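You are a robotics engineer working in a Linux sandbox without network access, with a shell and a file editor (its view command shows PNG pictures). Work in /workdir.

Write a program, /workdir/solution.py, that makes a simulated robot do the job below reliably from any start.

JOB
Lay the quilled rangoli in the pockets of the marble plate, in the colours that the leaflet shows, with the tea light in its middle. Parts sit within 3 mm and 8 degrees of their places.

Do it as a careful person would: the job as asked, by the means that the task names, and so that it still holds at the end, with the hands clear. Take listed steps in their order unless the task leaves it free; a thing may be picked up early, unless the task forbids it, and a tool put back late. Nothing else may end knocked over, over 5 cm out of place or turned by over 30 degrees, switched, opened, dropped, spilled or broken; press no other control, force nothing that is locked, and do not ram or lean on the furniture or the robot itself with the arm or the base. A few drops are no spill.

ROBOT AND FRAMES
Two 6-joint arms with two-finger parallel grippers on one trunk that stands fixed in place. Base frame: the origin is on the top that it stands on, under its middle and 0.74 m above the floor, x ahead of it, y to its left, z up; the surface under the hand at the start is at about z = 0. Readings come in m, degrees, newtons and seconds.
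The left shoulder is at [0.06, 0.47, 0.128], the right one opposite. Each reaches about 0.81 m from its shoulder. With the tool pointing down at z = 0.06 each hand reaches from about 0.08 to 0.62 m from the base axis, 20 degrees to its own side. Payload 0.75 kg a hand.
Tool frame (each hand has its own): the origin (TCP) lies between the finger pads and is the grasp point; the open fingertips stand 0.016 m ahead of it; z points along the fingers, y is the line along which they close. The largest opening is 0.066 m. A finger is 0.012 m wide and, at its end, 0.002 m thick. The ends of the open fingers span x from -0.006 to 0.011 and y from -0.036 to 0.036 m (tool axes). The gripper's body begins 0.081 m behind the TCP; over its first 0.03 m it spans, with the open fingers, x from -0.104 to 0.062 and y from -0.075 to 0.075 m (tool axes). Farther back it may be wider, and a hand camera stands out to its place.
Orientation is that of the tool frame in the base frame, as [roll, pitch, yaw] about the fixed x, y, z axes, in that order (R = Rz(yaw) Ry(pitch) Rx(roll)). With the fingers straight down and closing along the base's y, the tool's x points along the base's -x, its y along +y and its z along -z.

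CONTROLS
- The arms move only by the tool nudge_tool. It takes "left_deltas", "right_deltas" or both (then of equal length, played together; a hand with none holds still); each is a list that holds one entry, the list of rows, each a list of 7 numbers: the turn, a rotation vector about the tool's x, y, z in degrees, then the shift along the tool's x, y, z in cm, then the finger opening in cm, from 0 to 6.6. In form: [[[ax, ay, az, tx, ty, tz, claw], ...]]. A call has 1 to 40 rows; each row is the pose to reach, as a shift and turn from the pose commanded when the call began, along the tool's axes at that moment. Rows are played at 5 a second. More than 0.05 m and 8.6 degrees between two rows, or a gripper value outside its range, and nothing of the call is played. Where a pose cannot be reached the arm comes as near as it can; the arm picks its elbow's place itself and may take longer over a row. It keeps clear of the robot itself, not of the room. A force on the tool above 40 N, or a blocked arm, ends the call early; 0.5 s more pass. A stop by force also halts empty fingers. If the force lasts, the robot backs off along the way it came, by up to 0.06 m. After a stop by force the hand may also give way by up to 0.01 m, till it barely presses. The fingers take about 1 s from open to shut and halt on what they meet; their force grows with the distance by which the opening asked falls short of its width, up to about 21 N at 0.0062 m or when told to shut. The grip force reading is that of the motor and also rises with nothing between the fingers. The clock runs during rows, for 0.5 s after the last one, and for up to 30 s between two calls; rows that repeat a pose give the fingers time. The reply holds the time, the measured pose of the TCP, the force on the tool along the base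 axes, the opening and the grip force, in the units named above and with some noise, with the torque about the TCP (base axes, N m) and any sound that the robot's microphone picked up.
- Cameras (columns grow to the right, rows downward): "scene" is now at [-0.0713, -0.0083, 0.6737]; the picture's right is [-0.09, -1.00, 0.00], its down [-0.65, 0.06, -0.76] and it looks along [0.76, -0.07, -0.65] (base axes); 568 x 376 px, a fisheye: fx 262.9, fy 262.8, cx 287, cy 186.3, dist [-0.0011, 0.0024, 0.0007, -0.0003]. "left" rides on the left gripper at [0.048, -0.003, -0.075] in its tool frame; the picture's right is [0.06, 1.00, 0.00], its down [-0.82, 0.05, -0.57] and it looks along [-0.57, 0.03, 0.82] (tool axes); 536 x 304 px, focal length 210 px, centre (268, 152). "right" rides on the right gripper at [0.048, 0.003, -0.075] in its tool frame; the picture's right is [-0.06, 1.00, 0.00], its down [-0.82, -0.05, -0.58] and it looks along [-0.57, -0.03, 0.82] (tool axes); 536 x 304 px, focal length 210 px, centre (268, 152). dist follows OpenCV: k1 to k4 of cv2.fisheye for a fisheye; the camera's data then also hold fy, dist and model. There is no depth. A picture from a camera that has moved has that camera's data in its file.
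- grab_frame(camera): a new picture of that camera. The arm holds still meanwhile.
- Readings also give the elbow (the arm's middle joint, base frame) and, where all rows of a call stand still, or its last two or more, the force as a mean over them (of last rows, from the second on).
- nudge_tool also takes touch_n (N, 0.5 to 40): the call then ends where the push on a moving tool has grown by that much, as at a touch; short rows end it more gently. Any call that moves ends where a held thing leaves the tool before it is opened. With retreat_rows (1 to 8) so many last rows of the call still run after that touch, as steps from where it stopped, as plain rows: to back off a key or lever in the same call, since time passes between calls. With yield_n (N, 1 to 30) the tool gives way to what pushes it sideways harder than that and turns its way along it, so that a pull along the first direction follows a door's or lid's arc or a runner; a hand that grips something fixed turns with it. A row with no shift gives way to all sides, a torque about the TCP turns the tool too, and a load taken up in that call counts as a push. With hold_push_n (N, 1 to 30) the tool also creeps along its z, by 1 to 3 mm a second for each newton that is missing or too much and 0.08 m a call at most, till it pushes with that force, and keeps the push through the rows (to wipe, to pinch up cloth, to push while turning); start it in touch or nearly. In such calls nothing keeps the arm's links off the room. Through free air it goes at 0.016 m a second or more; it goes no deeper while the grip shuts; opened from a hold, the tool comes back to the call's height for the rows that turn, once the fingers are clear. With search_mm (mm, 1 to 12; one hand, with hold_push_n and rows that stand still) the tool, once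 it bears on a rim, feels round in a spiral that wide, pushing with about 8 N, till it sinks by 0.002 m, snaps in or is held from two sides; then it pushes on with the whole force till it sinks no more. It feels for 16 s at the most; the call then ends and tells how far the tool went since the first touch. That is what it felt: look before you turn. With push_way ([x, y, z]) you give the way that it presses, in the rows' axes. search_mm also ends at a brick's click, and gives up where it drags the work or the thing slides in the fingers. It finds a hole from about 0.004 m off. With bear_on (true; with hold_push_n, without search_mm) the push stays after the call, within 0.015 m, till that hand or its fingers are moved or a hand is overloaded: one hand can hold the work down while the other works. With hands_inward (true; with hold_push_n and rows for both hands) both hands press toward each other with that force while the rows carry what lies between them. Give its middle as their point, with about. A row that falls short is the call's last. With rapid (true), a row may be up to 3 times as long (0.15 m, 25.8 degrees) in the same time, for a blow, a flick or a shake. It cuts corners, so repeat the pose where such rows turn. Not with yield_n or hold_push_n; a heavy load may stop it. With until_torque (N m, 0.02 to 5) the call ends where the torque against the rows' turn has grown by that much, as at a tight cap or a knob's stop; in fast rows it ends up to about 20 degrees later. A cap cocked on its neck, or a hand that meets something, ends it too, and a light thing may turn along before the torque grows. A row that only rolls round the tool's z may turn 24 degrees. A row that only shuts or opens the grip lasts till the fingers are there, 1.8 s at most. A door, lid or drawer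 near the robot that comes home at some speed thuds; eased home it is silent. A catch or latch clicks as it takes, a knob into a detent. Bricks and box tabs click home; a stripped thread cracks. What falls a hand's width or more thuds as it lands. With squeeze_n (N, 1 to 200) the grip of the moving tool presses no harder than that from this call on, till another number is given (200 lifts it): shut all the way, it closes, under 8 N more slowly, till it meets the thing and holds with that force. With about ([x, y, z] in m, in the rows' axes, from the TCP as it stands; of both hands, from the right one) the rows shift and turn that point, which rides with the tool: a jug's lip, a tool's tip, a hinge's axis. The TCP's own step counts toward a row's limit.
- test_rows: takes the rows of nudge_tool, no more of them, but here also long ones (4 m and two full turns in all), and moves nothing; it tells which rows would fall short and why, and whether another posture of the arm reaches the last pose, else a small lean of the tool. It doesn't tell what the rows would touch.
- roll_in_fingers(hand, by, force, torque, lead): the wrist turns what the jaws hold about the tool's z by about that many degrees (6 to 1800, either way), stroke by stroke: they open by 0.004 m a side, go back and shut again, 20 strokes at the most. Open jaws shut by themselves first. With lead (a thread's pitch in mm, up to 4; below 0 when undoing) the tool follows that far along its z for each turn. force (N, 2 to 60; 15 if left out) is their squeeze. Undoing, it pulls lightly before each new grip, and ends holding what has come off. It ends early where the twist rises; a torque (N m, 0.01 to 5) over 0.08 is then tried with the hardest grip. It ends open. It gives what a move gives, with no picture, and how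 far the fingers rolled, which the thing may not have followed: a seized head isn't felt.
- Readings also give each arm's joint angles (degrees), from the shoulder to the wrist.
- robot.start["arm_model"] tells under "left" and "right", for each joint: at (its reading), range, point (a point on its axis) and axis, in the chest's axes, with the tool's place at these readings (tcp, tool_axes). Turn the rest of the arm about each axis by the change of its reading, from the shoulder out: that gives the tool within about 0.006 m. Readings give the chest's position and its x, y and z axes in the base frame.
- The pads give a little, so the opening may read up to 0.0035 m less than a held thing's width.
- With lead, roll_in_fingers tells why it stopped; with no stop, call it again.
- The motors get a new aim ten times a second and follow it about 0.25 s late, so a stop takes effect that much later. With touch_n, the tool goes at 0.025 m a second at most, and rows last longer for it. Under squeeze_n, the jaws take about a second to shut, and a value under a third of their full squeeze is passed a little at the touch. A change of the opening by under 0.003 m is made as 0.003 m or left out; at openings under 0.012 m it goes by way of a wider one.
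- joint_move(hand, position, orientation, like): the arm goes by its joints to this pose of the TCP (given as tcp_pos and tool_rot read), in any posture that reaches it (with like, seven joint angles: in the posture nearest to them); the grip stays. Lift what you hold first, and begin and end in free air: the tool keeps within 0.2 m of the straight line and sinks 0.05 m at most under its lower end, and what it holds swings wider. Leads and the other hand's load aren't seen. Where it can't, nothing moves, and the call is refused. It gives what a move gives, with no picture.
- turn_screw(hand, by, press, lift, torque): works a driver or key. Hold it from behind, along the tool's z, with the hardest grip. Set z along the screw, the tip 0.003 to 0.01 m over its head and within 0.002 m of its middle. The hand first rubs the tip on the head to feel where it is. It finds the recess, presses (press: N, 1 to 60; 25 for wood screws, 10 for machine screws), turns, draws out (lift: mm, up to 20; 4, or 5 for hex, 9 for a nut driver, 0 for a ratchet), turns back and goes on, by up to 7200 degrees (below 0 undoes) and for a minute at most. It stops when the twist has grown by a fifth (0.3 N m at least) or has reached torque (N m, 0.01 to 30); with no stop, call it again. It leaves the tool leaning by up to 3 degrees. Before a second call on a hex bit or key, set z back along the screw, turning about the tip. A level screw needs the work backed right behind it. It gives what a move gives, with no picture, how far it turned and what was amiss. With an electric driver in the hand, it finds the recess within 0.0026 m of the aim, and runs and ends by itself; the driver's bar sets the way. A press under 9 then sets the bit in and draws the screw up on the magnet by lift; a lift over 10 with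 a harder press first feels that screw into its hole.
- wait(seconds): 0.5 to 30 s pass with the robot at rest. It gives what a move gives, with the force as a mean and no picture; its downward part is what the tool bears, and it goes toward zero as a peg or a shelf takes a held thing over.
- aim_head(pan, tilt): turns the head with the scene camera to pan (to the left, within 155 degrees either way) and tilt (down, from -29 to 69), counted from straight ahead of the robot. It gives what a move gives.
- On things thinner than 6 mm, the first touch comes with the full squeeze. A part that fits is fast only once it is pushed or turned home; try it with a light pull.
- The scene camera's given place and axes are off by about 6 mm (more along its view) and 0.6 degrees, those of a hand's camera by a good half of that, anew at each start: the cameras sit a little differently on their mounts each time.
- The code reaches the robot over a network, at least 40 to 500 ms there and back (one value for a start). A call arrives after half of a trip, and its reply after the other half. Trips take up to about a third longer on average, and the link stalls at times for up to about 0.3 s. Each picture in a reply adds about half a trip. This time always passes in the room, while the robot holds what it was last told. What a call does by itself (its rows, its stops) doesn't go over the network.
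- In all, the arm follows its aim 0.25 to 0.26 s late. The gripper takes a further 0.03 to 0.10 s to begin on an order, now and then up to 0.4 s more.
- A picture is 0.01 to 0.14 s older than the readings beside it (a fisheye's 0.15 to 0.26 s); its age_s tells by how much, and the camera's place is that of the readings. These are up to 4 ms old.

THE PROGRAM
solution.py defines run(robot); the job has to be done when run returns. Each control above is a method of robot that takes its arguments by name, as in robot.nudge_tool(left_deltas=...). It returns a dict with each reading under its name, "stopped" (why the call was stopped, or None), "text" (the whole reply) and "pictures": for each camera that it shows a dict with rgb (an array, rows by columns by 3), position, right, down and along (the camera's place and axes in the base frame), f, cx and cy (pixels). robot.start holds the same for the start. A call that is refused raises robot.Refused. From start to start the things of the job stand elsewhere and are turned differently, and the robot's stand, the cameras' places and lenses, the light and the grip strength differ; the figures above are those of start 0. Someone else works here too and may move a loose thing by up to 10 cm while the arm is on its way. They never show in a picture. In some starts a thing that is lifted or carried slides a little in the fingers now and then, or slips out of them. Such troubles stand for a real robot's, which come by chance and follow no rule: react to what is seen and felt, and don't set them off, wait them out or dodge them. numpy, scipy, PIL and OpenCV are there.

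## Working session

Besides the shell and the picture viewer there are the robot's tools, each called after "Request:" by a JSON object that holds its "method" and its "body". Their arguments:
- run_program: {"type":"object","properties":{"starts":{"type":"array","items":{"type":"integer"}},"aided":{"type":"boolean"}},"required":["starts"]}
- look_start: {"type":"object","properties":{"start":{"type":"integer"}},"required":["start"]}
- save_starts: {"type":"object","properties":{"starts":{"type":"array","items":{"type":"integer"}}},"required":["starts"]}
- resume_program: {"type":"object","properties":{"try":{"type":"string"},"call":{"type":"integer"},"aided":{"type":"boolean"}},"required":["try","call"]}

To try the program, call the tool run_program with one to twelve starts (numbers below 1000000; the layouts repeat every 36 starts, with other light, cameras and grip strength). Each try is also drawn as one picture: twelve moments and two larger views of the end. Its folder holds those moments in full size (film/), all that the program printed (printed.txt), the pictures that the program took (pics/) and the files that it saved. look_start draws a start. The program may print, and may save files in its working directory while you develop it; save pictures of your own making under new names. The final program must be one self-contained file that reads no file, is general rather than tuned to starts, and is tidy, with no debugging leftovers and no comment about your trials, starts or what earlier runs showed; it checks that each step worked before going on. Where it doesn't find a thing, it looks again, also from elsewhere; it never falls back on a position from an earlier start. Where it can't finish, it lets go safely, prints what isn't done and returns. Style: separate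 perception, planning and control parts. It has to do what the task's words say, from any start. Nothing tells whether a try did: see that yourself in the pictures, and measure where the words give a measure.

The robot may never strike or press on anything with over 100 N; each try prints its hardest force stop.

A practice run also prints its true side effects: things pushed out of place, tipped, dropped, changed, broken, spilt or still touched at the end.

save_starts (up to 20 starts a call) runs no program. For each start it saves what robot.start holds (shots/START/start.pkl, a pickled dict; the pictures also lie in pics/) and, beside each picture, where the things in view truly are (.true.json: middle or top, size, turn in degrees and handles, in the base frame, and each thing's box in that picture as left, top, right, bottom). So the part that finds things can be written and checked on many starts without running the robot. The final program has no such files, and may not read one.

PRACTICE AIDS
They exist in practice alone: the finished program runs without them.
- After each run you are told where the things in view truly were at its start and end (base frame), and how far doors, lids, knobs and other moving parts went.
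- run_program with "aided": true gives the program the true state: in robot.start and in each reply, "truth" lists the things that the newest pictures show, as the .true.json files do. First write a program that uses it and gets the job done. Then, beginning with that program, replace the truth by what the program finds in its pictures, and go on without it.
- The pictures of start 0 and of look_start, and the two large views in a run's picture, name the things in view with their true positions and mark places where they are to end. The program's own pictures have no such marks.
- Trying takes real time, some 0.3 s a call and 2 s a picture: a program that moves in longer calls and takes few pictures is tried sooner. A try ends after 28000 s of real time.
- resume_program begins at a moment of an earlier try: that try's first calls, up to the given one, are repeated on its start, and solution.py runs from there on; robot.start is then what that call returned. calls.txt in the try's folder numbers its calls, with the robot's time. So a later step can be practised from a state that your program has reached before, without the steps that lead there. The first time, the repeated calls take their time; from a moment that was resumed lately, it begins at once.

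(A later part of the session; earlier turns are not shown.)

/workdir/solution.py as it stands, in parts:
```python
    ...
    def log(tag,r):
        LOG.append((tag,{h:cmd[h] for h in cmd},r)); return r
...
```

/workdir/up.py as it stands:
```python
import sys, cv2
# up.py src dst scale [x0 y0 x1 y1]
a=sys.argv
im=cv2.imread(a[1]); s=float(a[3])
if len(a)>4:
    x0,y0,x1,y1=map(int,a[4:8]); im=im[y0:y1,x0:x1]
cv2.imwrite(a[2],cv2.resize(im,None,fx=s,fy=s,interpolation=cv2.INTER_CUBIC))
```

View /workdir/v/a.png

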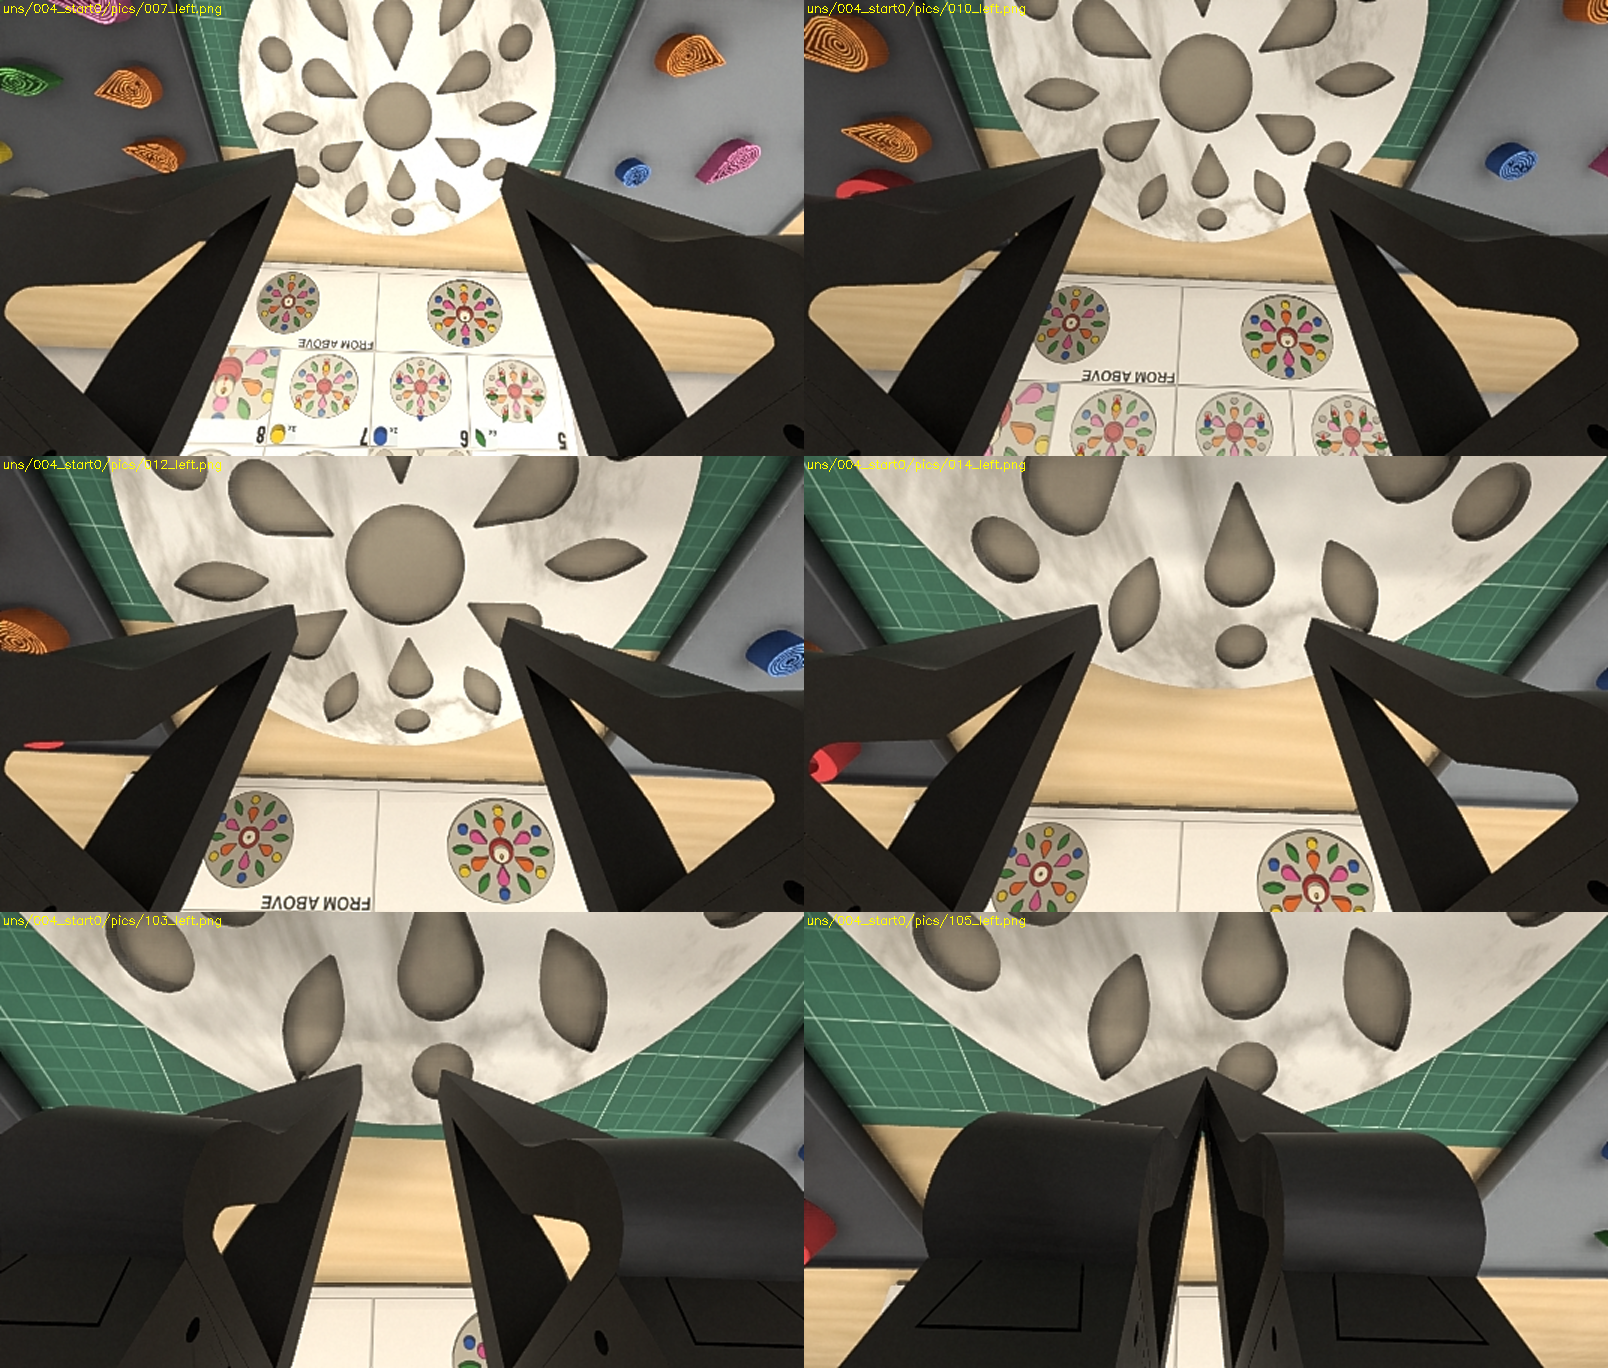

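```bash
cd /workdir; python3 up.py runs/004_start0/pics/014_left.png v/a.png 4.5 180 0 500 170
```

```text
(no output)
```

View /workdir/v/a.png

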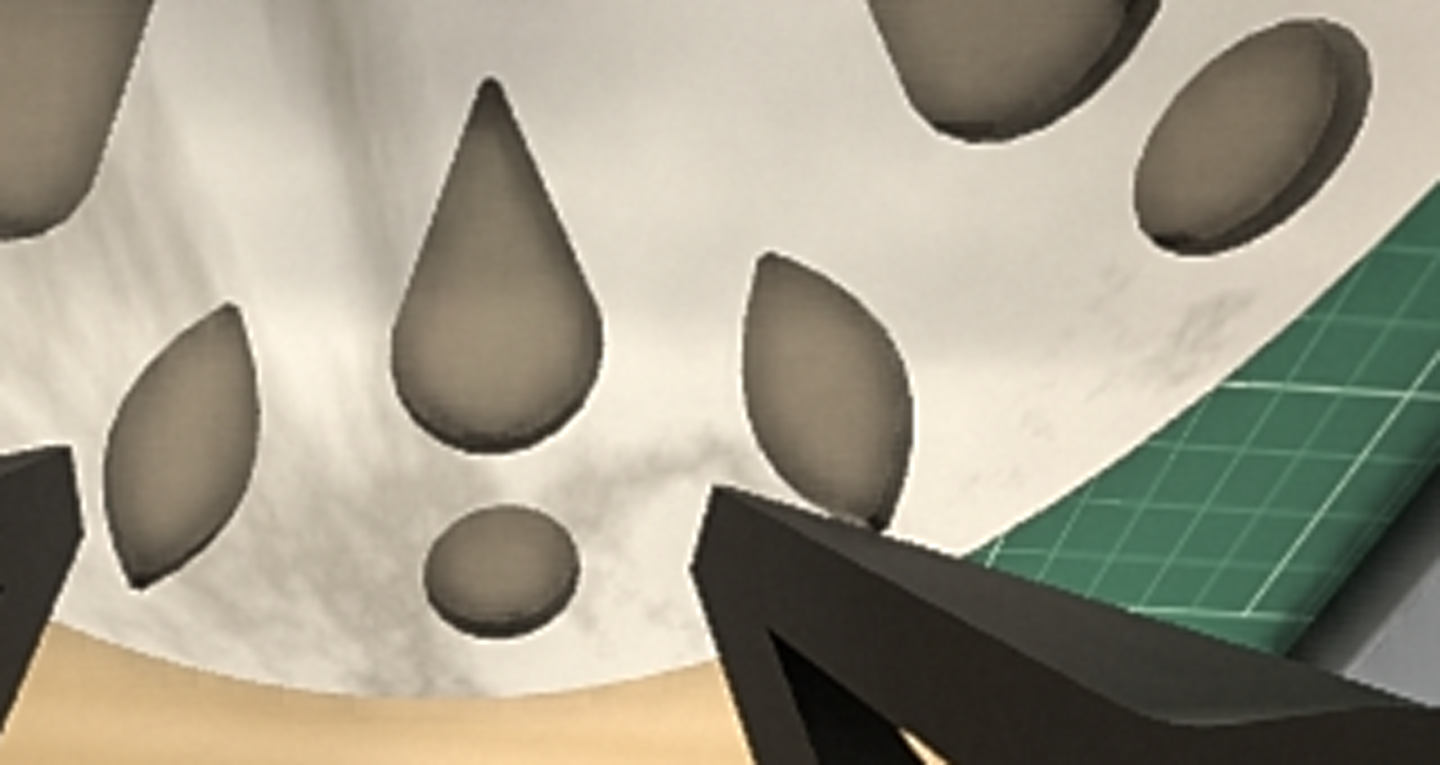

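```bash
cd /workdir; cat > kin.py <<'E'
import numpy as np
from scipy.spatial.transform import Rotation as Rot
J=[0,1,3,4,5,6]
class Kin:
    def __init__(s,m):
        s.q0=np.radians(np.array(m['at'])[J]); s.pt=np.array(m['point'])[J]+[0,0,0.128]
        s.ax=np.array(m['axis'])[J]; s.ax/=np.linalg.norm(s.ax,axis=1)[:,None]
        s.p0=np.array(m['tcp'])+[0,0,0.128]; s.R0=Rot.from_matrix(np.array(m['tool_axes']).T).as_matrix()
    def fk(s,q,jac=False):
        R=np.eye(3); t=np.zeros(3); A=[];P=[]
        for i in range(6):
            A.append(R@s.ax[i]); P.append(R@s.pt[i]+t)
            Ri=Rot.from_rotvec(s.ax[i]*(q[i]-s.q0[i])).as_matrix()
            t=t+R@(s.pt[i]-Ri@s.pt[i]); R=R@Ri
        p=R@s.p0+t; Rt=R@s.R0
        if jac:
            A=np.array(A);P=np.array(P)
            return p,Rt,np.vstack([np.cross(A,p-P).T,A.T]),A,P
        return p,Rt
    def ik(s,p,R,q):
        q=q.copy()
        for _ in range(20):
            p1,R1,Jm,_,_=s.fk(q,True)
            e=np.r_[p-p1,Rot.from_matrix(R@R1.T).as_rotvec()]
            q+=np.linalg.solve(Jm,e)
            if abs(e).max()<1e-8: break
        return q
def pose(r,h):
    return np.array(r[h+'_tcp_pos']), Rot.from_euler('xyz',r[h+'_tool_rot'],degrees=True).as_matrix()
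E
python3 - <<'E'
import pickle,numpy as np
from kin import *
np.set_printoptions(precision=2,suppress=True,linewidth=200)
L=pickle.load(open('runs/004_start0/log.pkl','rb'))
K=Kin(L[0][2]['arm_model']['left'])
qp=None
for i,(tag,cmd,r) in enumerate(L):
    if tag=='shot':
        print(list(r.keys()) if i<6 else '', {k:v for k,v in list(r['pictures'].values())[0].items() if k!='rgb'} if i<8 else ''); continue
    q=np.radians(np.array(r['left_joint angles'])[J]); p,R=pose(r,'left'); p1,R1=K.fk(q)
    qc=K.ik(*cmd['left'],q)
    if qp is None: qp=qc; qq=q
    if i<62: print(i,'fk',(p1-p)*1000,'dqc',np.degrees(qc-qp),'dq',np.degrees(q-qq),'err',np.degrees(q-qc))
    qp=qc; qq=q
E
```

```text
0 fk [ 0.23  0.09 -0.45] dqc [0. 0. 0. 0. 0. 0.] dq [0. 0. 0. 0. 0. 0.] err [-0.06  0.78 -1.11  0.06  1.3  -0.42]
1 fk [0.14 0.3  0.55] dqc [ 0.  0. -0. -0.  0.  0.] dq [ 0.  -0.1  0.   0.   0.   0. ] err [-0.06  0.68 -1.11  0.06  1.3  -0.42]
2 fk [0.27 0.4  0.22] dqc [-32.63 -49.38  47.38  -0.02   2.01 -32.64] dq [-33.1 -49.2  46.9   0.3   1.4 -32.9] err [-0.52  0.86 -1.59  0.38  0.68 -0.68]
3 fk [-0.32  0.16 -0.1 ] dqc [ 0. -0. -0. -0.  0.  0.] dq [ 0.  -0.2  0.2  0.   0.1 -0.1] err [-0.52  0.66 -1.39  0.38  0.78 -0.78]
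['stopped', 'text', 'taken', 'truth', 'pictures'] {'position': array([-0.08, -0.  ,  0.65]), 'right': array([-0., -1.,  0.]), 'down': array([-0.82,  0.  , -0.57]), 'along': array([ 0.57, -0.  , -0.82]), 'f': 262.9, 'cx': 287.0, 'cy': 186.3, 'fy': 262.8, 'dist': array([-0.,  0.,  0., -0.]), 'model': 'fisheye', 'age_s': 0.247}
5 fk [0.34 0.11 0.4 ] dqc [ 42.72  69.58 -79.2    0.03   9.6   42.73] dq [ 43.3  69.4 -79.   -0.4  10.2  43.1] err [ 0.06  0.48 -1.19 -0.04  1.39 -0.41]
 {'position': array([ 0.25, -0.  ,  0.28]), 'right': array([-0.05,  1.  ,  0.01]), 'down': array([0.82, 0.04, 0.57]), 'along': array([ 0.57,  0.04, -0.82]), 'f': 210.2, 'cx': 268.0, 'cy': 152.0, 'age_s': 0.032}
7 fk [-0.05  0.09 -0.6 ] dqc [-3.46  2.62  6.9  -0.   -9.52 -3.47] dq [-3.5  2.3  6.7  0.  -9.4 -3.2] err [ 0.02  0.16 -1.4  -0.04  1.51 -0.14]
 
9 fk [-0.03 -0.27  0.4 ] dqc [-0.   -0.33 10.16  0.   -9.83 -0.01] dq [ 0.  -0.1 10.   0.  -9.9  0. ] err [ 0.02  0.39 -1.56 -0.04  1.44 -0.13]
 
11 fk [-0.19 -0.24  0.5 ] dqc [-0.    0.91  4.09  0.   -5.01 -0.  ] dq [ 0.   0.4  4.6  0.  -5.1  0. ] err [ 0.02 -0.12 -1.05 -0.04  1.35 -0.13]
 
13 fk [-0.18  0.07 -0.44] dqc [-0.09  0.14 -0.25 -0.    0.11 -0.09] dq [ 0.   0.2  0.2  0.  -0.2  0. ] err [ 0.11 -0.05 -0.61 -0.04  1.03 -0.04]
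14 fk [-0.08  0.07  0.36] dqc [-0.09  0.14 -0.25 -0.    0.11 -0.09] dq [ 0.   0.   0.   0.   0.  -0.1] err [ 0.2  -0.19 -0.35 -0.04  0.92 -0.05]
15 fk [ 0.34 -0.22 -0.03] dqc [-0.09  0.14 -0.25 -0.    0.12 -0.09] dq [-0.1  0.2 -0.1  0.   0.  -0.1] err [ 0.19 -0.13 -0.2  -0.04  0.8  -0.06]
16 fk [ 0.1  -0.03  0.22] dqc [-0.09  0.14 -0.26 -0.    0.12 -0.09] dq [-0.1  0.1  0.   0.   0.  -0.1] err [ 0.18 -0.17  0.05 -0.04  0.68 -0.07]
17 fk [-0.28  0.27  0.22] dqc [-0.09  0.14 -0.26 -0.    0.12 -0.09] dq [0.  0.  0.  0.  0.1 0. ] err [ 0.27 -0.31  0.31 -0.04  0.67  0.02]
18 fk [-0.09 -0.13 -0.29] dqc [-0.09  0.14 -0.26 -0.    0.12 -0.09] dq [-0.1  0.3 -0.3  0.   0.  -0.1] err [ 0.26 -0.15  0.27 -0.04  0.55  0.01]
19 fk [-0.15 -0.1   0.23] dqc [ 0.09 -0.14  0.26  0.   -0.12  0.09] dq [ 0.   0.  -0.1  0.   0.1  0. ] err [ 0.17 -0.01 -0.09 -0.04  0.77 -0.08]
20 fk [-0.15 -0.1   0.23] dqc [ 0.09 -0.14  0.26  0.   -0.12  0.09] dq [0. 0. 0. 0. 0. 0.] err [ 0.08  0.13 -0.35 -0.04  0.88 -0.17]
21 fk [-0.15 -0.1   0.33] dqc [ 0.09 -0.14  0.26  0.   -0.12  0.09] dq [0. 0. 0. 0. 0. 0.] err [-0.01  0.27 -0.6  -0.04  1.   -0.26]
22 fk [-0.01 -0.12  0.21] dqc [ 0.09 -0.14  0.25  0.   -0.12  0.09] dq [ 0.1  0.   0.1  0.  -0.1  0. ] err [ 0.    0.41 -0.75 -0.04  1.02 -0.35]
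23 fk [ 0.24 -0.09  0.08] dqc [ 0.09 -0.14  0.25  0.   -0.11  0.09] dq [ 0.   0.   0.2  0.  -0.1  0. ] err [-0.09  0.55 -0.81 -0.04  1.03 -0.44]
24 fk [ 0.24  0.32 -0.16] dqc [ 0.09 -0.14  0.25  0.   -0.11  0.09] dq [ 0.1  0.   0.3  0.  -0.1  0.1] err [-0.08  0.68 -0.75 -0.04  1.05 -0.43]
25 fk [-0.01  0.39 -0.23] dqc [ 0.09 -0.13  0.25  0.   -0.11  0.09] dq [ 0.1  0.   0.5  0.  -0.2  0.1] err [-0.07  0.82 -0.5  -0.04  0.96 -0.42]
26 fk [ 0.2   0.24 -0.16] dqc [ 0.09 -0.13  0.25  0.   -0.11  0.09] dq [ 0.   0.   0.2  0.  -0.2  0. ] err [-0.16  0.95 -0.55 -0.04  0.87 -0.51]
27 fk [0.22 0.24 0.18] dqc [ 0.09 -0.13  0.24  0.   -0.11  0.09] dq [ 0.2 -0.1  0.1  0.   0.   0.2] err [-0.05  0.98 -0.69 -0.04  0.98 -0.4 ]
28 fk [0.41 0.17 0.23] dqc [ 0.09 -0.13  0.24  0.   -0.11  0.09] dq [ 0.   0.   0.3  0.  -0.2  0. ] err [-0.14  1.11 -0.63 -0.04  0.89 -0.49]
29 fk [-0.46  0.12  0.03] dqc [ 0.09 -0.13  0.24  0.   -0.11  0.09] dq [0.3 0.  0.1 0.  0.  0.2] err [ 0.07  1.24 -0.77 -0.04  1.   -0.38]
30 fk [ 0.02 -0.05  0.64] dqc [ 0.09 -0.13  0.24  0.   -0.11  0.09] dq [ 0.  -0.1  0.3  0.  -0.1  0.1] err [-0.03  1.27 -0.71 -0.04  1.01 -0.38]
31 fk [ 0.12 -0.05  0.54] dqc [-0.09  0.13 -0.24 -0.    0.11 -0.09] dq [0. 0. 0. 0. 0. 0.] err [ 0.07  1.14 -0.47 -0.04  0.9  -0.28]
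32 fk [ 0.12 -0.05  0.34] dqc [-0.09  0.13 -0.24 -0.    0.11 -0.09] dq [0. 0. 0. 0. 0. 0.] err [ 0.16  1.01 -0.23 -0.04  0.79 -0.19]
33 fk [ 0.02 -0.05  0.24] dqc [-0.09  0.13 -0.24 -0.    0.11 -0.09] dq [0. 0. 0. 0. 0. 0.] err [ 0.25  0.88  0.01 -0.04  0.68 -0.1 ]
34 fk [0.14 0.12 0.04] dqc [-0.09  0.13 -0.24 -0.    0.11 -0.09] dq [-0.1  0.   0.   0.   0.  -0.1] err [ 0.24  0.75  0.25 -0.04  0.57 -0.11]
35 fk [ 0.12  0.33 -0.44] dqc [-0.09  0.13 -0.25 -0.    0.11 -0.09] dq [-0.1  0.  -0.2  0.   0.1  0. ] err [ 0.23  0.62  0.3  -0.04  0.56 -0.02]
36 fk [ 0.45 -0.07 -0.23] dqc [-0.09  0.13 -0.25 -0.    0.11 -0.09] dq [-0.1  0.  -0.1  0.   0.  -0.2] err [ 0.22  0.48  0.45 -0.04  0.45 -0.13]
37 fk [0.33 0.1  0.42] dqc [-0.05 -0.23  0.42  0.   -0.19 -0.05] dq [-0.1 -0.1  0.   0.   0.   0. ] err [ 0.17  0.61  0.03 -0.04  0.64 -0.08]
38 fk [0.13 0.1  0.32] dqc [-0.05 -0.23  0.41  0.   -0.19 -0.05] dq [0. 0. 0. 0. 0. 0.] err [ 0.23  0.83 -0.39 -0.04  0.83 -0.02]
39 fk [ 0.64 -0.19  0.28] dqc [-0.05 -0.22  0.41  0.   -0.19 -0.05] dq [-0.1  0.   0.3  0.  -0.2 -0.1] err [ 0.18  1.06 -0.5  -0.04  0.81 -0.07]
40 fk [ 0.41  0.48 -0.16] dqc [-0.05 -0.22  0.41  0.   -0.19 -0.05] dq [-0.1  0.   0.5  0.  -0.1 -0.1] err [ 0.13  1.28 -0.41 -0.04  0.9  -0.11]
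41 fk [ 0.08  0.33 -0.49] dqc [-0.05 -0.22  0.4   0.   -0.18 -0.05] dq [ 0.   0.   0.3  0.  -0.2  0. ] err [ 0.19  1.5  -0.51 -0.04  0.88 -0.06]
42 fk [ 0.18  0.18 -0.37] dqc [-0.05 -0.22  0.4   0.   -0.18 -0.05] dq [ 0.  -0.1  0.2  0.  -0.1 -0.1] err [ 0.24  1.62 -0.71 -0.04  0.96 -0.11]
43 fk [ 0.02  0.34 -0.04] dqc [ 0.05  0.22 -0.4  -0.    0.18  0.05] dq [ 0.  -0.1  0.1  0.   0.   0. ] err [ 0.19  1.3  -0.21 -0.04  0.78 -0.16]
44 fk [ 0.02  0.34 -0.34] dqc [ 0.05  0.22 -0.4  -0.    0.18  0.05] dq [0. 0. 0. 0. 0. 0.] err [ 0.13  1.08  0.19 -0.04  0.6  -0.21]
45 fk [ 0.05 -0.24 -0.13] dqc [ 0.05  0.22 -0.41 -0.    0.19  0.05] dq [ 0.   0.  -0.1  0.   0.   0. ] err [ 0.08  0.86  0.5  -0.04  0.41 -0.27]
46 fk [-0.18  0.03 -0.48] dqc [ 0.05  0.22 -0.41 -0.    0.19  0.05] dq [ 0.   0.  -0.4  0.   0.3  0. ] err [ 0.03  0.63  0.51 -0.04  0.53 -0.32]
47 fk [-0.02  0.08  0.39] dqc [ 0.05  0.23 -0.41 -0.    0.19  0.05] dq [ 0.  -0.1 -0.3  0.   0.1  0. ] err [-0.03  0.31  0.63 -0.04  0.44 -0.38]
48 fk [-0.12  0.13  0.66] dqc [ 0.05  0.23 -0.42 -0.    0.19  0.05] dq [ 0.   0.  -0.6  0.   0.3  0. ] err [-0.08  0.08  0.45 -0.04  0.55 -0.43]
49 fk [0.3  0.1  0.43] dqc [ 0.05  0.23 -0.42 -0.    0.19  0.05] dq [ 0.1  0.  -0.5  0.   0.2  0.1] err [-0.03 -0.15  0.37 -0.04  0.55 -0.38]
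50 fk [-0.1   0.01 -0.18] dqc [ 0.05  0.23 -0.43 -0.    0.2   0.05] dq [ 0.1  0.1 -0.3  0.   0.1  0.1] err [ 0.01 -0.28  0.49 -0.04  0.46 -0.34]
51 fk [0.23 0.08 0.11] dqc [ 0.05  0.23 -0.43 -0.    0.2   0.05] dq [ 0.   0.2 -0.5  0.   0.3  0. ] err [-0.04 -0.31  0.43 -0.04  0.56 -0.39]
52 fk [ 0.   -0.32  0.68] dqc [ 0.05  0.24 -0.44 -0.    0.2   0.05] dq [ 0.1  0.2 -0.5  0.   0.2  0.1] err [ 0.01 -0.35  0.36 -0.04  0.56 -0.34]
53 fk [ 0.33 -0.07 -0.31] dqc [ 0.05  0.24 -0.44 -0.    0.2   0.05] dq [ 0.   0.3 -0.4  0.   0.2  0. ] err [-0.04 -0.29  0.4  -0.04  0.56 -0.4 ]
54 fk [-0.16  0.07  0.13] dqc [ 0.05  0.24 -0.45 -0.    0.2   0.05] dq [ 0.1  0.2 -0.3  0.   0.1  0. ] err [ 0.   -0.33  0.55 -0.04  0.45 -0.45]
55 fk [-0.11  0.01 -0.41] dqc [-0.05 -0.24  0.45  0.   -0.2  -0.05] dq [ 0.   0.1 -0.1  0.   0.   0. ] err [ 0.06  0.01  0.   -0.04  0.66 -0.4 ]
56 fk [-0.01  0.01 -0.21] dqc [-0.05 -0.24  0.44  0.   -0.2  -0.05] dq [0. 0. 0. 0. 0. 0.] err [ 0.11  0.25 -0.44 -0.04  0.86 -0.34]
57 fk [-0.32  0.13 -0.49] dqc [-0.05 -0.24  0.44  0.   -0.2  -0.05] dq [ 0.   0.   0.5  0.  -0.2  0. ] err [ 0.16  0.49 -0.37 -0.04  0.86 -0.29]
58 fk [-0.44 -0.14 -0.41] dqc [-0.05 -0.23  0.43  0.   -0.2  -0.05] dq [0.  0.  0.2 0.  0.  0. ] err [ 0.21  0.72 -0.61 -0.04  1.06 -0.24]
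59 fk [-0.13 -0.4   0.96] dqc [-0.05 -0.23  0.43  0.   -0.2  -0.05] dq [ 0.  -0.1  0.5  0.  -0.3  0. ] err [ 0.27  0.85 -0.53 -0.04  0.95 -0.18]
60 fk [ 0.15 -0.34  0.4 ] dqc [-0.05 -0.23  0.42  0.   -0.19 -0.05] dq [-0.1  0.   0.4  0.  -0.3  0. ] err [ 0.22  1.08 -0.55 -0.04  0.85 -0.13]
61 fk [-0.17 -0.06 -0.1 ] dqc [ 0.   -0.04 -0.12 -0.    0.16  0.  ] dq [0.  0.  0.1 0.  0.  0. ] err [ 0.22  1.12 -0.34 -0.04  0.69 -0.13]
 
 
```

```bash
cd /workdir; cat > t1.py <<'E'
import pickle,numpy as np,cv2
from scipy.optimize import least_squares
from scipy.spatial.transform import Rotation as Rot
L=pickle.load(open('runs/004_start0/log.pkl','rb'))
P=[r['pictures']['left'] for t,c,r in L if t=='shot' and 'left' in r['pictures']]
p=P[0]
g=cv2.cvtColor(p['rgb'],cv2.COLOR_RGB2GRAY)
n,lab,st,cen=cv2.connectedComponentsWithStats((g<190).astype(np.uint8))
R=np.array([p['right'],p['down'],p['along']]).T
def back(uv,R,t):
    d=np.c_[(uv-[p['cx'],p['cy']])/p['f'],np.ones(len(uv))]@R.T
    return (t+d*((0.014-t[2])/d[:,2])[:,None])[:,:2]
for i in range(1,n):
    if 60<st[i,4]<3000 and 160<cen[i,0]<380 and cen[i,1]<160:
        c=max(cv2.findContours((lab==i).astype(np.uint8),0,1)[0],key=len)[:,0].astype(float)
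        w=back(c,R,p['position']).astype(np.float32)*1000
        m=cv2.moments(w); cc=np.array([m['m10'],m['m01']])/m['m00']
        d=cc-[341.5,-1]
        print(cen[i].round(),cc.round(1),np.linalg.norm(d).round(1),np.degrees(np.arctan2(d[1],d[0])).round(1),np.round(cv2.minAreaRect(w)[1],1),round(m['m00']))
E
python3 t1.py
```

```text
[220.  11.] [258.1 -48.7] 96.1 -150.2 [23.5 25. ] 368
[262.  19.] [263.3  -5.7] 78.3 -176.6 [41.9 26.3] 726
[302.   9.] [252.3  35. ] 96.2 158.0 [19.8 22.1] 288
[343.  28.] [266.9  82.2] 111.7 131.9 [22.4 24. ] 422
[183.  36.] [283.2 -91. ] 107.2 -122.9 [23.2 22.8] 409
[311.  49.] [288.8  51. ] 74.0 135.4 [27.5 41.1] 741
[216.  53.] [299.  -56.2] 69.7 -127.6 [41.7 26.4] 718
[265.  77.] [324.1  -0. ] 17.4 176.8 [54.6 54.2] 2316
[338.  75.] [316.2  88.2] 92.8 105.8 [17.7 46.1] 563
[193.  82.] [332.4 -87.8] 87.3 -96.0 [18.2 44.6] 563
[307. 100.] [349.4  55.8] 57.3 82.1 [25.9 39.2] 668
[226. 104.] [359.2 -50. ] 52.1 -70.2 [26.  40.4] 687
[267. 122.] [383.8   5.6] 42.8 8.8 [38.6 26.1] 659
[298. 130.] [394.4  50.6] 73.9 44.3 [42.3 18. ] 502
[237. 133.] [402.  -36.2] 70.0 -30.2 [19.6 41.2] 507
[268. 144.] [419.6   9. ] 78.8 7.3 [19.4 20.9] 340
```

```bash
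cd /workdir; cat > geo.py <<'E'
import numpy as np, cv2
from scipy.spatial.transform import Rotation as Rot
def circle(r,n):
    a=(np.arange(n)+.5)*2*np.pi/n; N=np.c_[np.cos(a),np.sin(a)]
    return N*r,N
def drop(r,L,e=0,n=36):
    # round end at origin, tip centre at -L, offset e
    ph=np.arccos(r/L); k=n//4
    a=np.linspace(-(np.pi-ph),np.pi-ph,n-2*k); N=np.c_[np.cos(a),np.sin(a)]; P=N*r
    t=(np.arange(k)+.7)/(k+.9)
    S=P[-1]+t[:,None]*(np.array([-L,0])-P[-1])
    P=np.vstack([P,S,S[::-1]*[1,-1]]); N=np.vstack([N,np.tile(N[-1],(k,1)),np.tile(N[0],(k,1))])
    return P+e*N,N
def lens(a,b,e=0,n=32):
    R=(a*a+b*b)/(2*b); h=np.arcsin(a/R); t=np.linspace(-h,h,n//2+2)[1:-1]
    N=np.c_[-np.sin(t),np.cos(t)]; P=N*R-[0,R-b]
    P=np.vstack([P,-P]); N=np.vstack([N,-N]); return P+e*N,N
def rot2(a): return np.array([[np.cos(a),-np.sin(a)],[np.sin(a),np.cos(a)]])
def plate(s):
    rc,pr,prad,pL,lr,la,lb,cr,crad=s
    P=[];N=[];I=[]
    def add(pn,r,a,i):
        P.append((pn[0]+[r,0])@rot2(a).T); N.append(pn[1]@rot2(a).T); I.append(np.full(len(pn[0]),i))
    add(circle(rc,48),0,0,0)
    for k in range(6):
        a=k*np.pi/3
        add(drop(prad,pL),pr,a,1+k); add(lens(la,lb),lr,a+np.pi/6,7+k); add(circle(crad,24),cr,a,13+k)
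    p,n=circle(0.125,180); add((p,-n),0,0,19)
    return np.vstack(P),np.vstack(N),np.concatenate(I)
def proj(X,R,t,p):
    c=(X-t)@R
    return c[:,:2]/c[:,2:]*p['f']+[p['cx'],p['cy']]
def edges(g,u,n,L):
    s=np.arange(-L-1.5,L+1.6,.5)
    xy=(u[:,None]+s[None,:,None]*n[:,None]).astype(np.float32)
    pr=cv2.remap(g,xy[...,0],xy[...,1],cv2.INTER_LINEAR,borderValue=np.nan)
    d=pr[:,2:]-pr[:,:-2]; s=s[1:-1]
    ok=np.isfinite(d).all(1); d=np.nan_to_num(d)
    k=np.argmax(d[:,1:-1],1)+1; i=np.arange(len(k))
    a,b,c=d[i,k-1],d[i,k],d[i,k+1]
    off=s[k]+.5*np.clip(.5*(a-c)/np.minimum(a-2*b+c,-1e-6),-1,1)
    return off,b*ok
E
cat > t2.py <<'E'
import pickle,numpy as np,cv2
from scipy.optimize import least_squares
from geo import *
np.set_printoptions(precision=2,suppress=True,linewidth=200)
L=pickle.load(open('runs/004_start0/log.pkl','rb'))
P=[r['pictures']['left'] for t,c,r in L if t=='shot' and 'left' in r['pictures']][:3]
s=np.array([27,66,14,32,87,23,9.5,103,12])/1000
p=P[0]
K=np.array([[p['f'],0,p['cx']],[0,p['f'],p['cy']],[0,0,1]])
def pol(r,a): a=np.radians(a); return [r*np.cos(a),r*np.sin(a),0]
X=np.array([pol(0,0),pol(.103,0),pol(.087,90),pol(.087,-90),pol(.103,120),pol(.103,-120),pol(.087,30),pol(.087,-30)])
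U=np.array([[265,77],[268,144],[338,75],[193,82],[343,28],[183,36],[298,130],[237,133]],float)
ok,rv,tv=cv2.solvePnP(X,U,K,None)
R0=cv2.Rodrigues(rv)[0].T; t0=-R0@tv[:,0]
Rr=lambda p:np.array([p['right'],p['down'],p['along']]).T
Ry=Rot.from_euler('z',7,degrees=True).as_matrix(); c0=np.array([.337,-.006,.014])
dR=Rr(p).T@Ry@R0; dt=Rr(p).T@(Ry@t0+c0-p['position'])
poses=[(Ry.T@Rr(q)@dR,Ry.T@(q['position']+Rr(q)@dt-c0)) for q in P]
for Ls in [8,6,4,3,2,2,1.5]:
    obs=[]
    M,N,I=plate(s); M3=np.c_[M,np.zeros(len(M))]
    for q,(R,t) in zip(P,poses):
        g=cv2.cvtColor(q['rgb'],cv2.COLOR_RGB2GRAY).astype(np.float32)
        u=proj(M3,R,t,q); T=proj(M3+np.c_[-N[:,1],N[:,0],0*N[:,0]]*1e-4,R,t,q)-u
        n=np.c_[T[:,1],-T[:,0]]; n/=np.linalg.norm(n,axis=1)[:,None]
        n*=np.sign(((proj(M3+np.c_[N,0*N[:,0]]*1e-4,R,t,q)-u)*n).sum(1))[:,None]
        off,st=edges(g,u,n,Ls); k=st>20
        obs.append((k,u+off[:,None]*n,n))
    def res(x):
        M,N,I=plate(x[:9]/1000); M3=np.c_[M,np.zeros(len(M))]; out=[]
        for j,(q,(R,t),(k,e,n)) in enumerate(zip(P,poses,obs)):
            d=x[9+6*j:15+6*j]
            out.append(((proj(M3,Rot.from_rotvec(d[:3]/100).as_matrix()@R,t+d[3:]/1000,q)-e)*n).sum(1)[k])
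        return np.concatenate(out)
    o=least_squares(res,np.r_[s*1000,np.zeros(6*len(P))],loss='cauchy',f_scale=Ls/5)
    s=o.x[:9]/1000
    poses=[(Rot.from_rotvec(o.x[9+6*j:12+6*j]/100).as_matrix()@R,t+o.x[12+6*j:15+6*j]/1000) for j,(R,t) in enumerate(poses)]
    print(s*1000,np.median(abs(o.fun)),len(o.fun))
for q,(R,t) in zip(P,poses):
    print((Ry@t+c0-q['position'])*1000,Rot.from_matrix(Ry@R@Rr(q).T).as_rotvec(degrees=True))
q=P[2];R,t=poses[2]
im=cv2.resize(q['rgb'][:,:,::-1],None,fx=4,fy=4,interpolation=cv2.INTER_CUBIC)
for u in proj(M3,R,t,q): cv2.circle(im,tuple(((u+.5)*4-.5).round().astype(int)),2,(0,0,255),-1)
cv2.imwrite('v/a.png',im[:800,350:1850])
E
python3 t2.py
```

```text
[ 28.35  66.83  13.9   32.45  89.75  23.48   9.66 100.85  11.88] 0.1332309048398344 1576
[ 28.4   66.88  13.92  32.63  89.85  23.61   9.84 100.77  11.96] 0.11013350750777862 1590
[ 28.39  66.87  13.92  32.62  89.85  23.61   9.84 100.79  11.95] 0.09352768340032466 1588
[ 28.39  66.87  13.92  32.61  89.84  23.61   9.84 100.79  11.94] 0.0941559405686008 1588
[ 28.39  66.87  13.91  32.61  89.84  23.61   9.84 100.79  11.94] 0.0926905438531263 1584
[ 28.39  66.87  13.91  32.61  89.84  23.61   9.84 100.79  11.94] 0.09244710032047275 1583
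[ 28.39  66.87  13.91  32.6   89.84  23.61   9.84 100.79  11.94] 0.09318048013390387 1583
[-2.78 -7.88 -0.76] [-0.13 -3.15  1.64]
[-2.88 -7.71 -1.04] [ 0.09 -3.3   1.06]
[-2.81 -7.98 -0.88] [ 0.08 -3.32  0.53]
```

View /workdir/v/a.png

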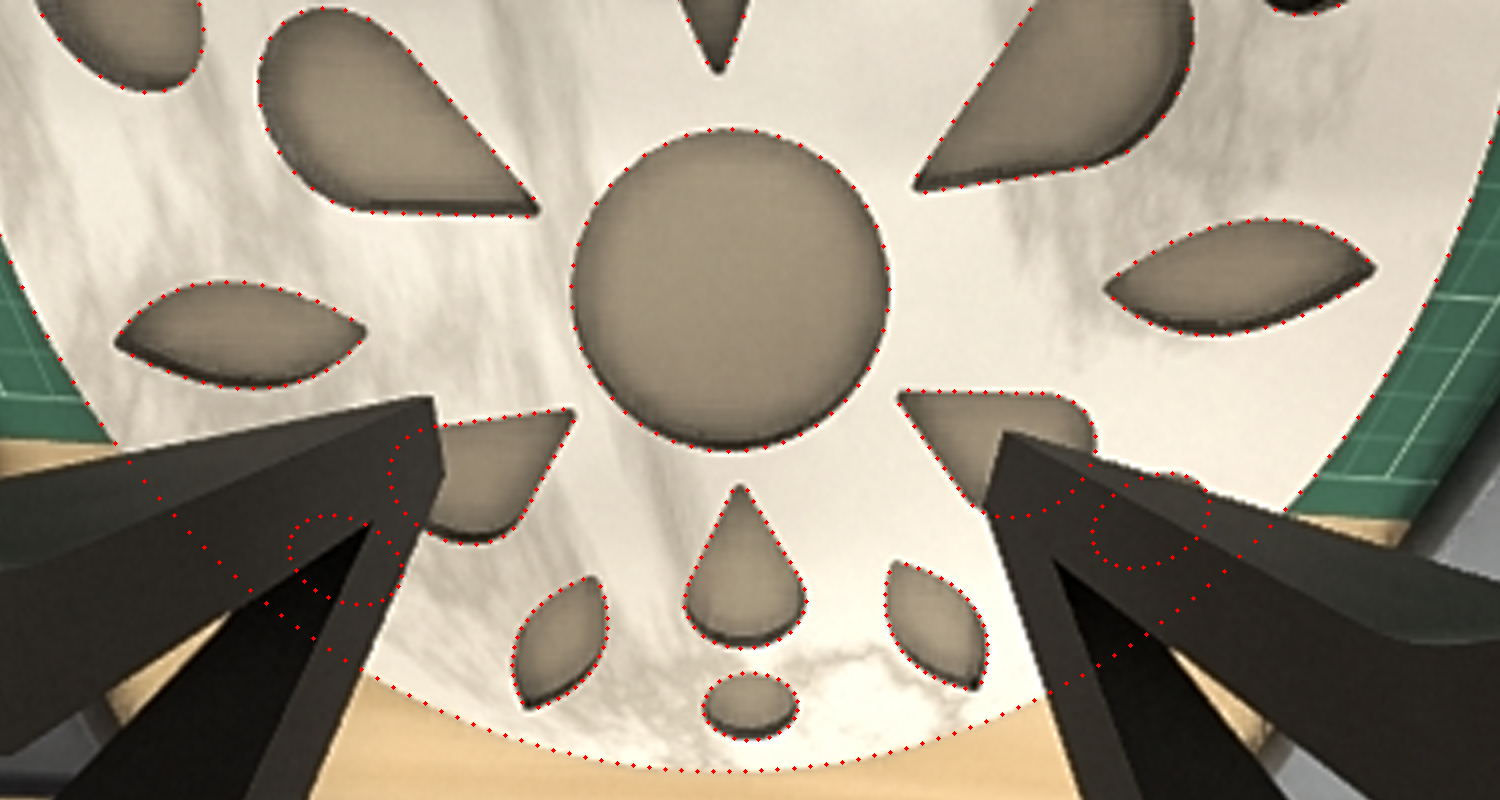

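```bash
cd /workdir; cat > solution.py <<'E'
import numpy as np, pickle, time
from scipy.spatial.transform import Rotation as Rot
LOG=[]
def pose(r,h):
    return np.array(r[h+'_tcp_pos']), Rot.from_euler('xyz',r[h+'_tool_rot'],degrees=True).as_matrix()
DOWN=np.diag([-1.,1,-1])
def Rz(a): return Rot.from_euler('z',a,degrees=True).as_matrix()
def run(robot):
    r=robot.start
    cmd={h:(pose(r,h)[0],DOWN.copy()) for h in ('left','right')}
    yaw={'left':0,'right':0}
    def log(tag,r):
        LOG.append((tag,{h:cmd[h] for h in cmd},r)); return r
    def go(h,p,y,g=6.6,hold=2,**kw):
        p0,R0=cmd[h]; p=np.array(p,float); R=Rz(y)@DOWN
        d=R0.T@(p-p0); w=np.array([0,0,-(y-yaw[h])])
        n=int(max(1,np.ceil(np.linalg.norm(d)/0.03),np.ceil(np.linalg.norm(w)/16)))
        rows=[list(w*k/n)+list(d*100*k/n)+[g] for k in list(range(1,n+1))+[n]*hold]
        r=robot.nudge_tool(**{h+'_deltas':[rows]},**kw)
        cmd[h]=(p,R); yaw[h]=y
        pm,Rm=pose(r,h)
        if r['stopped'] or np.linalg.norm(pm-p)>0.02: print(r['text'])
        return log('go',r)
    def shot(c):
        return log('shot',robot.grab_frame(camera=c))
    log('start',r)
    go('right',[0.25,-0.45,0.25],0); go('left',[0.25,0.45,0.25],0)
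    log('head',robot.aim_head(pan=0,tilt=55)); r=shot('scene')
    rng=np.random.default_rng(1)
    for h,sg in (('left',1),('right',-1)):
        for i in range(26):
            T=r['truth']['things'] if isinstance(r['truth'],dict) else r['truth']
            pl=[t for t in T if 'plate' in t['name']]
            if pl: c=np.array(pl[0]['centre'])
            if i<16:
                p=np.r_[c[:2]+rng.uniform(-.08,.08,2),rng.uniform(.07,.16)]; y=rng.uniform(-170,120)*sg
            else:
                p=np.r_[rng.uniform(.2,.4),c[1]+sg*rng.uniform(.15,.33),rng.uniform(.1,.2)]; y=np.degrees(np.arctan2(c[1]-p[1],c[0]-p[0]))+sg*rng.uniform(30,70)
            p[0]=min(p[0],0.38)
            go(h,p,y); r=shot(h)
        for g in (6.6,5.5,4.5,3.5,2.5,1.5,0):
            go(h,[c[0],c[1],0.08],0,g=g,hold=4); shot(h)
        go(h,[0.25,0.45*sg,0.25],0)
    pickle.dump(LOG,open('log.pkl','wb'))
E
```

```text
(no output)
```

Request:
{"method": "run_program", "body": {"starts": [0,7,12], "aided": true}}

```text
start 0: the program crashed; ended at 15 s after 7 calls; force stops 0; side effects: none; picture: runs/005_start0/film.png
truly, at the start (base frame, m): marble rangoli plate middle [0.337, -0.006, 0.007], turned -83.0 degrees; large quilled petal middle [0.354, 0.296, 0.012], turned 151.0 degrees; large quilled leaf middle [0.216, 0.24, 0.008], turned -62.0 degrees; large quilled coil middle [0.323, 0.374, 0.012], turned -95.0 degrees; large quilled petal middle [0.274, 0.209, 0.012], turned -93.0 degrees; large quilled leaf middle [0.446, 0.285, 0.012], turned -93.0 degrees; large quilled coil middle [0.385, 0.447, 0.008], turned -136.0 degrees; large quilled petal middle [0.262, 0.446, 0.008], turned -177.0 degrees; large quilled leaf middle [0.446, 0.361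, 0.012], turned 83.0 degrees; large quilled coil middle [0.37, 0.216, 0.012], turned -20.0 degrees; large quilled petal middle [0.331, -0.219, 0.012], turned 101.0 degrees; large quilled leaf middle [0.274, -0.295, 0.012], turned -80.0 degrees; large quilled coil middle [0.331, -0.371, 0.012], turned -90.0 degrees; large quilled petal middle [0.274, -0.219, 0.012], turned 95.0 degrees; large quilled leaf middle [0.331, -0.295, 0.012], turned -88.0 degrees; large quilled coil middle [0.274, -0.371, 0.012], turned -96.0 degrees
truly, at the end (base frame, m): marble rangoli plate middle [0.337, -0.006, 0.007], turned -83.0 degrees; large quilled petal middle [0.354, 0.296, 0.012], turned 151.0 degrees; large quilled leaf middle [0.216, 0.24, 0.008], turned -62.0 degrees; large quilled coil middle [0.323, 0.374, 0.012], turned -95.0 degrees; large quilled petal middle [0.274, 0.209, 0.012], turned -93.0 degrees; large quilled leaf middle [0.446, 0.285, 0.012], turned -93.0 degrees; large quilled coil middle [0.385, 0.447, 0.008], turned -136.0 degrees; large quilled petal middle [0.262, 0.446, 0.008], turned -177.0 degrees; large quilled leaf middle [0.446, 0.361, 0.012], turned 83.0 degrees; large quilled coil middle [0.37, 0.216, 0.012], turned -20.0 degrees; large quilled petal middle [0.331, -0.219, 0.012], turned 101.0 degrees; large quilled leaf middle [0.274, -0.295, 0.012], turned -80.0 degrees; large quilled coil middle [0.331, -0.371, 0.012], turned -90.0 degrees; large quilled petal middle [0.274, -0.219, 0.012], turned 95.0 degrees; large quilled leaf middle [0.331, -0.295, 0.012], turned -88.0 degrees; large quilled coil middle [0.274, -0.371, 0.012], turned -96.0 degrees
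Traceback (most recent call last):
  File "solution.py", line 40, in run
    go(h,p,y); r=shot(h)
    ~~^^^^^^^
  File "solution.py", line 19, in go
    r=robot.nudge_tool(**{h+'_deltas':[rows]},**kw)
Refused: row 1 steps farther than a row can; nothing moved

start 7: the program crashed; ended at 12 s after 7 calls; force stops 0; side effects: none; picture: runs/005_start7/film.png
truly, at the start (base frame, m): marble rangoli plate middle [0.353, -0.042, 0.007], turned -88.0 degrees; large quilled petal middle [0.269, 0.295, 0.012], turned 102.0 degrees; large quilled leaf middle [0.345, 0.398, 0.008], turned -90.0 degrees; large quilled coil middle [0.368, 0.337, 0.012], turned -95.0 degrees; large quilled petal middle [0.274, 0.159, 0.012], turned -93.0 degrees; large quilled leaf middle [0.446, 0.235, 0.012], turned -93.0 degrees; large quilled coil middle [0.333, 0.19, 0.012], turned -19.0 degrees; large quilled petal middle [0.252, 0.226, 0.012], turned 31.0 degrees; large quilled leaf middle [0.446, 0.311, 0.012], turned 83.0 degrees; large quilled coil middle [0.296, 0.423, 0.008], turned -111.0 degrees; large quilled petal middle [0.331, -0.269, 0.012], turned 101.0 degrees; large quilled leaf middle [0.274, -0.345, 0.012], turned -80.0 degrees; large quilled coil middle [0.331, -0.421, 0.012], turned -90.0 degrees; large quilled petal middle [0.274, -0.269, 0.012], turned 95.0 degrees; large quilled leaf middle [0.331, -0.345, 0.012], turned -88.0 degrees; large quilled coil middle [0.274, -0.421, 0.012], turned -96.0 degrees
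truly, at the end (base frame, m): marble rangoli plate middle [0.353, -0.042, 0.007], turned -88.0 degrees; large quilled petal middle [0.269, 0.295, 0.012], turned 102.0 degrees; large quilled leaf middle [0.345, 0.398, 0.008], turned -90.0 degrees; large quilled coil middle [0.368, 0.337, 0.012], turned -95.0 degrees; large quilled petal middle [0.274, 0.159, 0.012], turned -93.0 degrees; large quilled leaf middle [0.446, 0.235, 0.012], turned -93.0 degrees; large quilled coil middle [0.333, 0.19, 0.012], turned -19.0 degrees; large quilled petal middle [0.252, 0.226, 0.012], turned 31.0 degrees; large quilled leaf middle [0.446, 0.311, 0.012], turned 83.0 degrees; large quilled coil middle [0.296, 0.423, 0.008], turned -111.0 degrees; large quilled petal middle [0.331, -0.269, 0.012], turned 101.0 degrees; large quilled leaf middle [0.274, -0.345, 0.012], turned -80.0 degrees; large quilled coil middle [0.331, -0.421, 0.012], turned -90.0 degrees; large quilled petal middle [0.274, -0.269, 0.012], turned 95.0 degrees; large quilled leaf middle [0.331, -0.345, 0.012], turned -88.0 degrees; large quilled coil middle [0.274, -0.421, 0.012], turned -96.0 degrees
Traceback (most recent call last):
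  File "solution.py", line 40, in run
    go(h,p,y); r=shot(h)
    ~~^^^^^^^
  File "solution.py", line 19, in go
    r=robot.nudge_tool(**{h+'_deltas':[rows]},**kw)
Refused: row 1 steps farther than a row can; nothing moved

start 12: the program crashed; ended at 12 s after 7 calls; force stops 0; side effects: none; picture: runs/005_start12/film.png
truly, at the start (base frame, m): marble rangoli plate middle [0.384, 0.029, 0.007], turned -90.0 degrees; large quilled petal middle [0.331, 0.335, 0.012], turned -81.0 degrees; large quilled leaf middle [0.322, 0.418, 0.012], turned 14.0 degrees; large quilled coil middle [0.385, 0.297, 0.012], turned 1.0 degrees; large quilled petal middle [0.274, 0.259, 0.012], turned -93.0 degrees; large quilled leaf middle [0.446, 0.335, 0.012], turned -93.0 degrees; large quilled coil middle [0.374, 0.373, 0.012], turned -173.0 degrees; large quilled petal middle [0.356, 0.487, 0.008], turned 124.0 degrees; large quilled leaf middle [0.446, 0.411, 0.012], turned 83.0 degrees; large quilled coil middle [0.216, 0.511, 0.008], turned 105.0 degrees; large quilled petal middle [0.331, -0.169, 0.012], turned 101.0 degrees; large quilled leaf middle [0.274, -0.245, 0.012], turned -80.0 degrees; large quilled coil middle [0.331, -0.321, 0.012], turned -90.0 degrees; large quilled petal middle [0.274, -0.169, 0.012], turned 95.0 degrees; large quilled leaf middle [0.331, -0.245, 0.012], turned -88.0 degrees; large quilled coil middle [0.274, -0.321, 0.012], turned -96.0 degrees
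truly, at the end (base frame, m): marble rangoli plate middle [0.384, 0.029, 0.007], turned -90.0 degrees; large quilled petal middle [0.331, 0.335, 0.012], turned -81.0 degrees; large quilled leaf middle [0.322, 0.418, 0.012], turned 14.0 degrees; large quilled coil middle [0.385, 0.297, 0.012], turned 1.0 degrees; large quilled petal middle [0.274, 0.259, 0.012], turned -93.0 degrees; large quilled leaf middle [0.446, 0.335, 0.012], turned -93.0 degrees; large quilled coil middle [0.374, 0.373, 0.012], turned -173.0 degrees; large quilled petal middle [0.356, 0.487, 0.008], turned 124.0 degrees; large quilled leaf middle [0.446, 0.411, 0.012], turned 83.0 degrees; large quilled coil middle [0.216, 0.511, 0.008], turned 105.0 degrees; large quilled petal middle [0.331, -0.169, 0.012], turned 101.0 degrees; large quilled leaf middle [0.274, -0.245, 0.012], turned -80.0 degrees; large quilled coil middle [0.331, -0.321, 0.012], turned -90.0 degrees; large quilled petal middle [0.274, -0.169, 0.012], turned 95.0 degrees; large quilled leaf middle [0.331, -0.245, 0.012], turned -88.0 degrees; large quilled coil middle [0.274, -0.321, 0.012], turned -96.0 degrees
Traceback (most recent call last):
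  File "solution.py", line 40, in run
    go(h,p,y); r=shot(h)
    ~~^^^^^^^
  File "solution.py", line 19, in go
    r=robot.nudge_tool(**{h+'_deltas':[rows]},**kw)
Refused: row 1 steps farther than a row can; nothing moved
```

```bash
cd /workdir; sed -i 's#np.linalg.norm(w)/16#np.linalg.norm(w)/8.4#' solution.py
```

```text
(no output)
```

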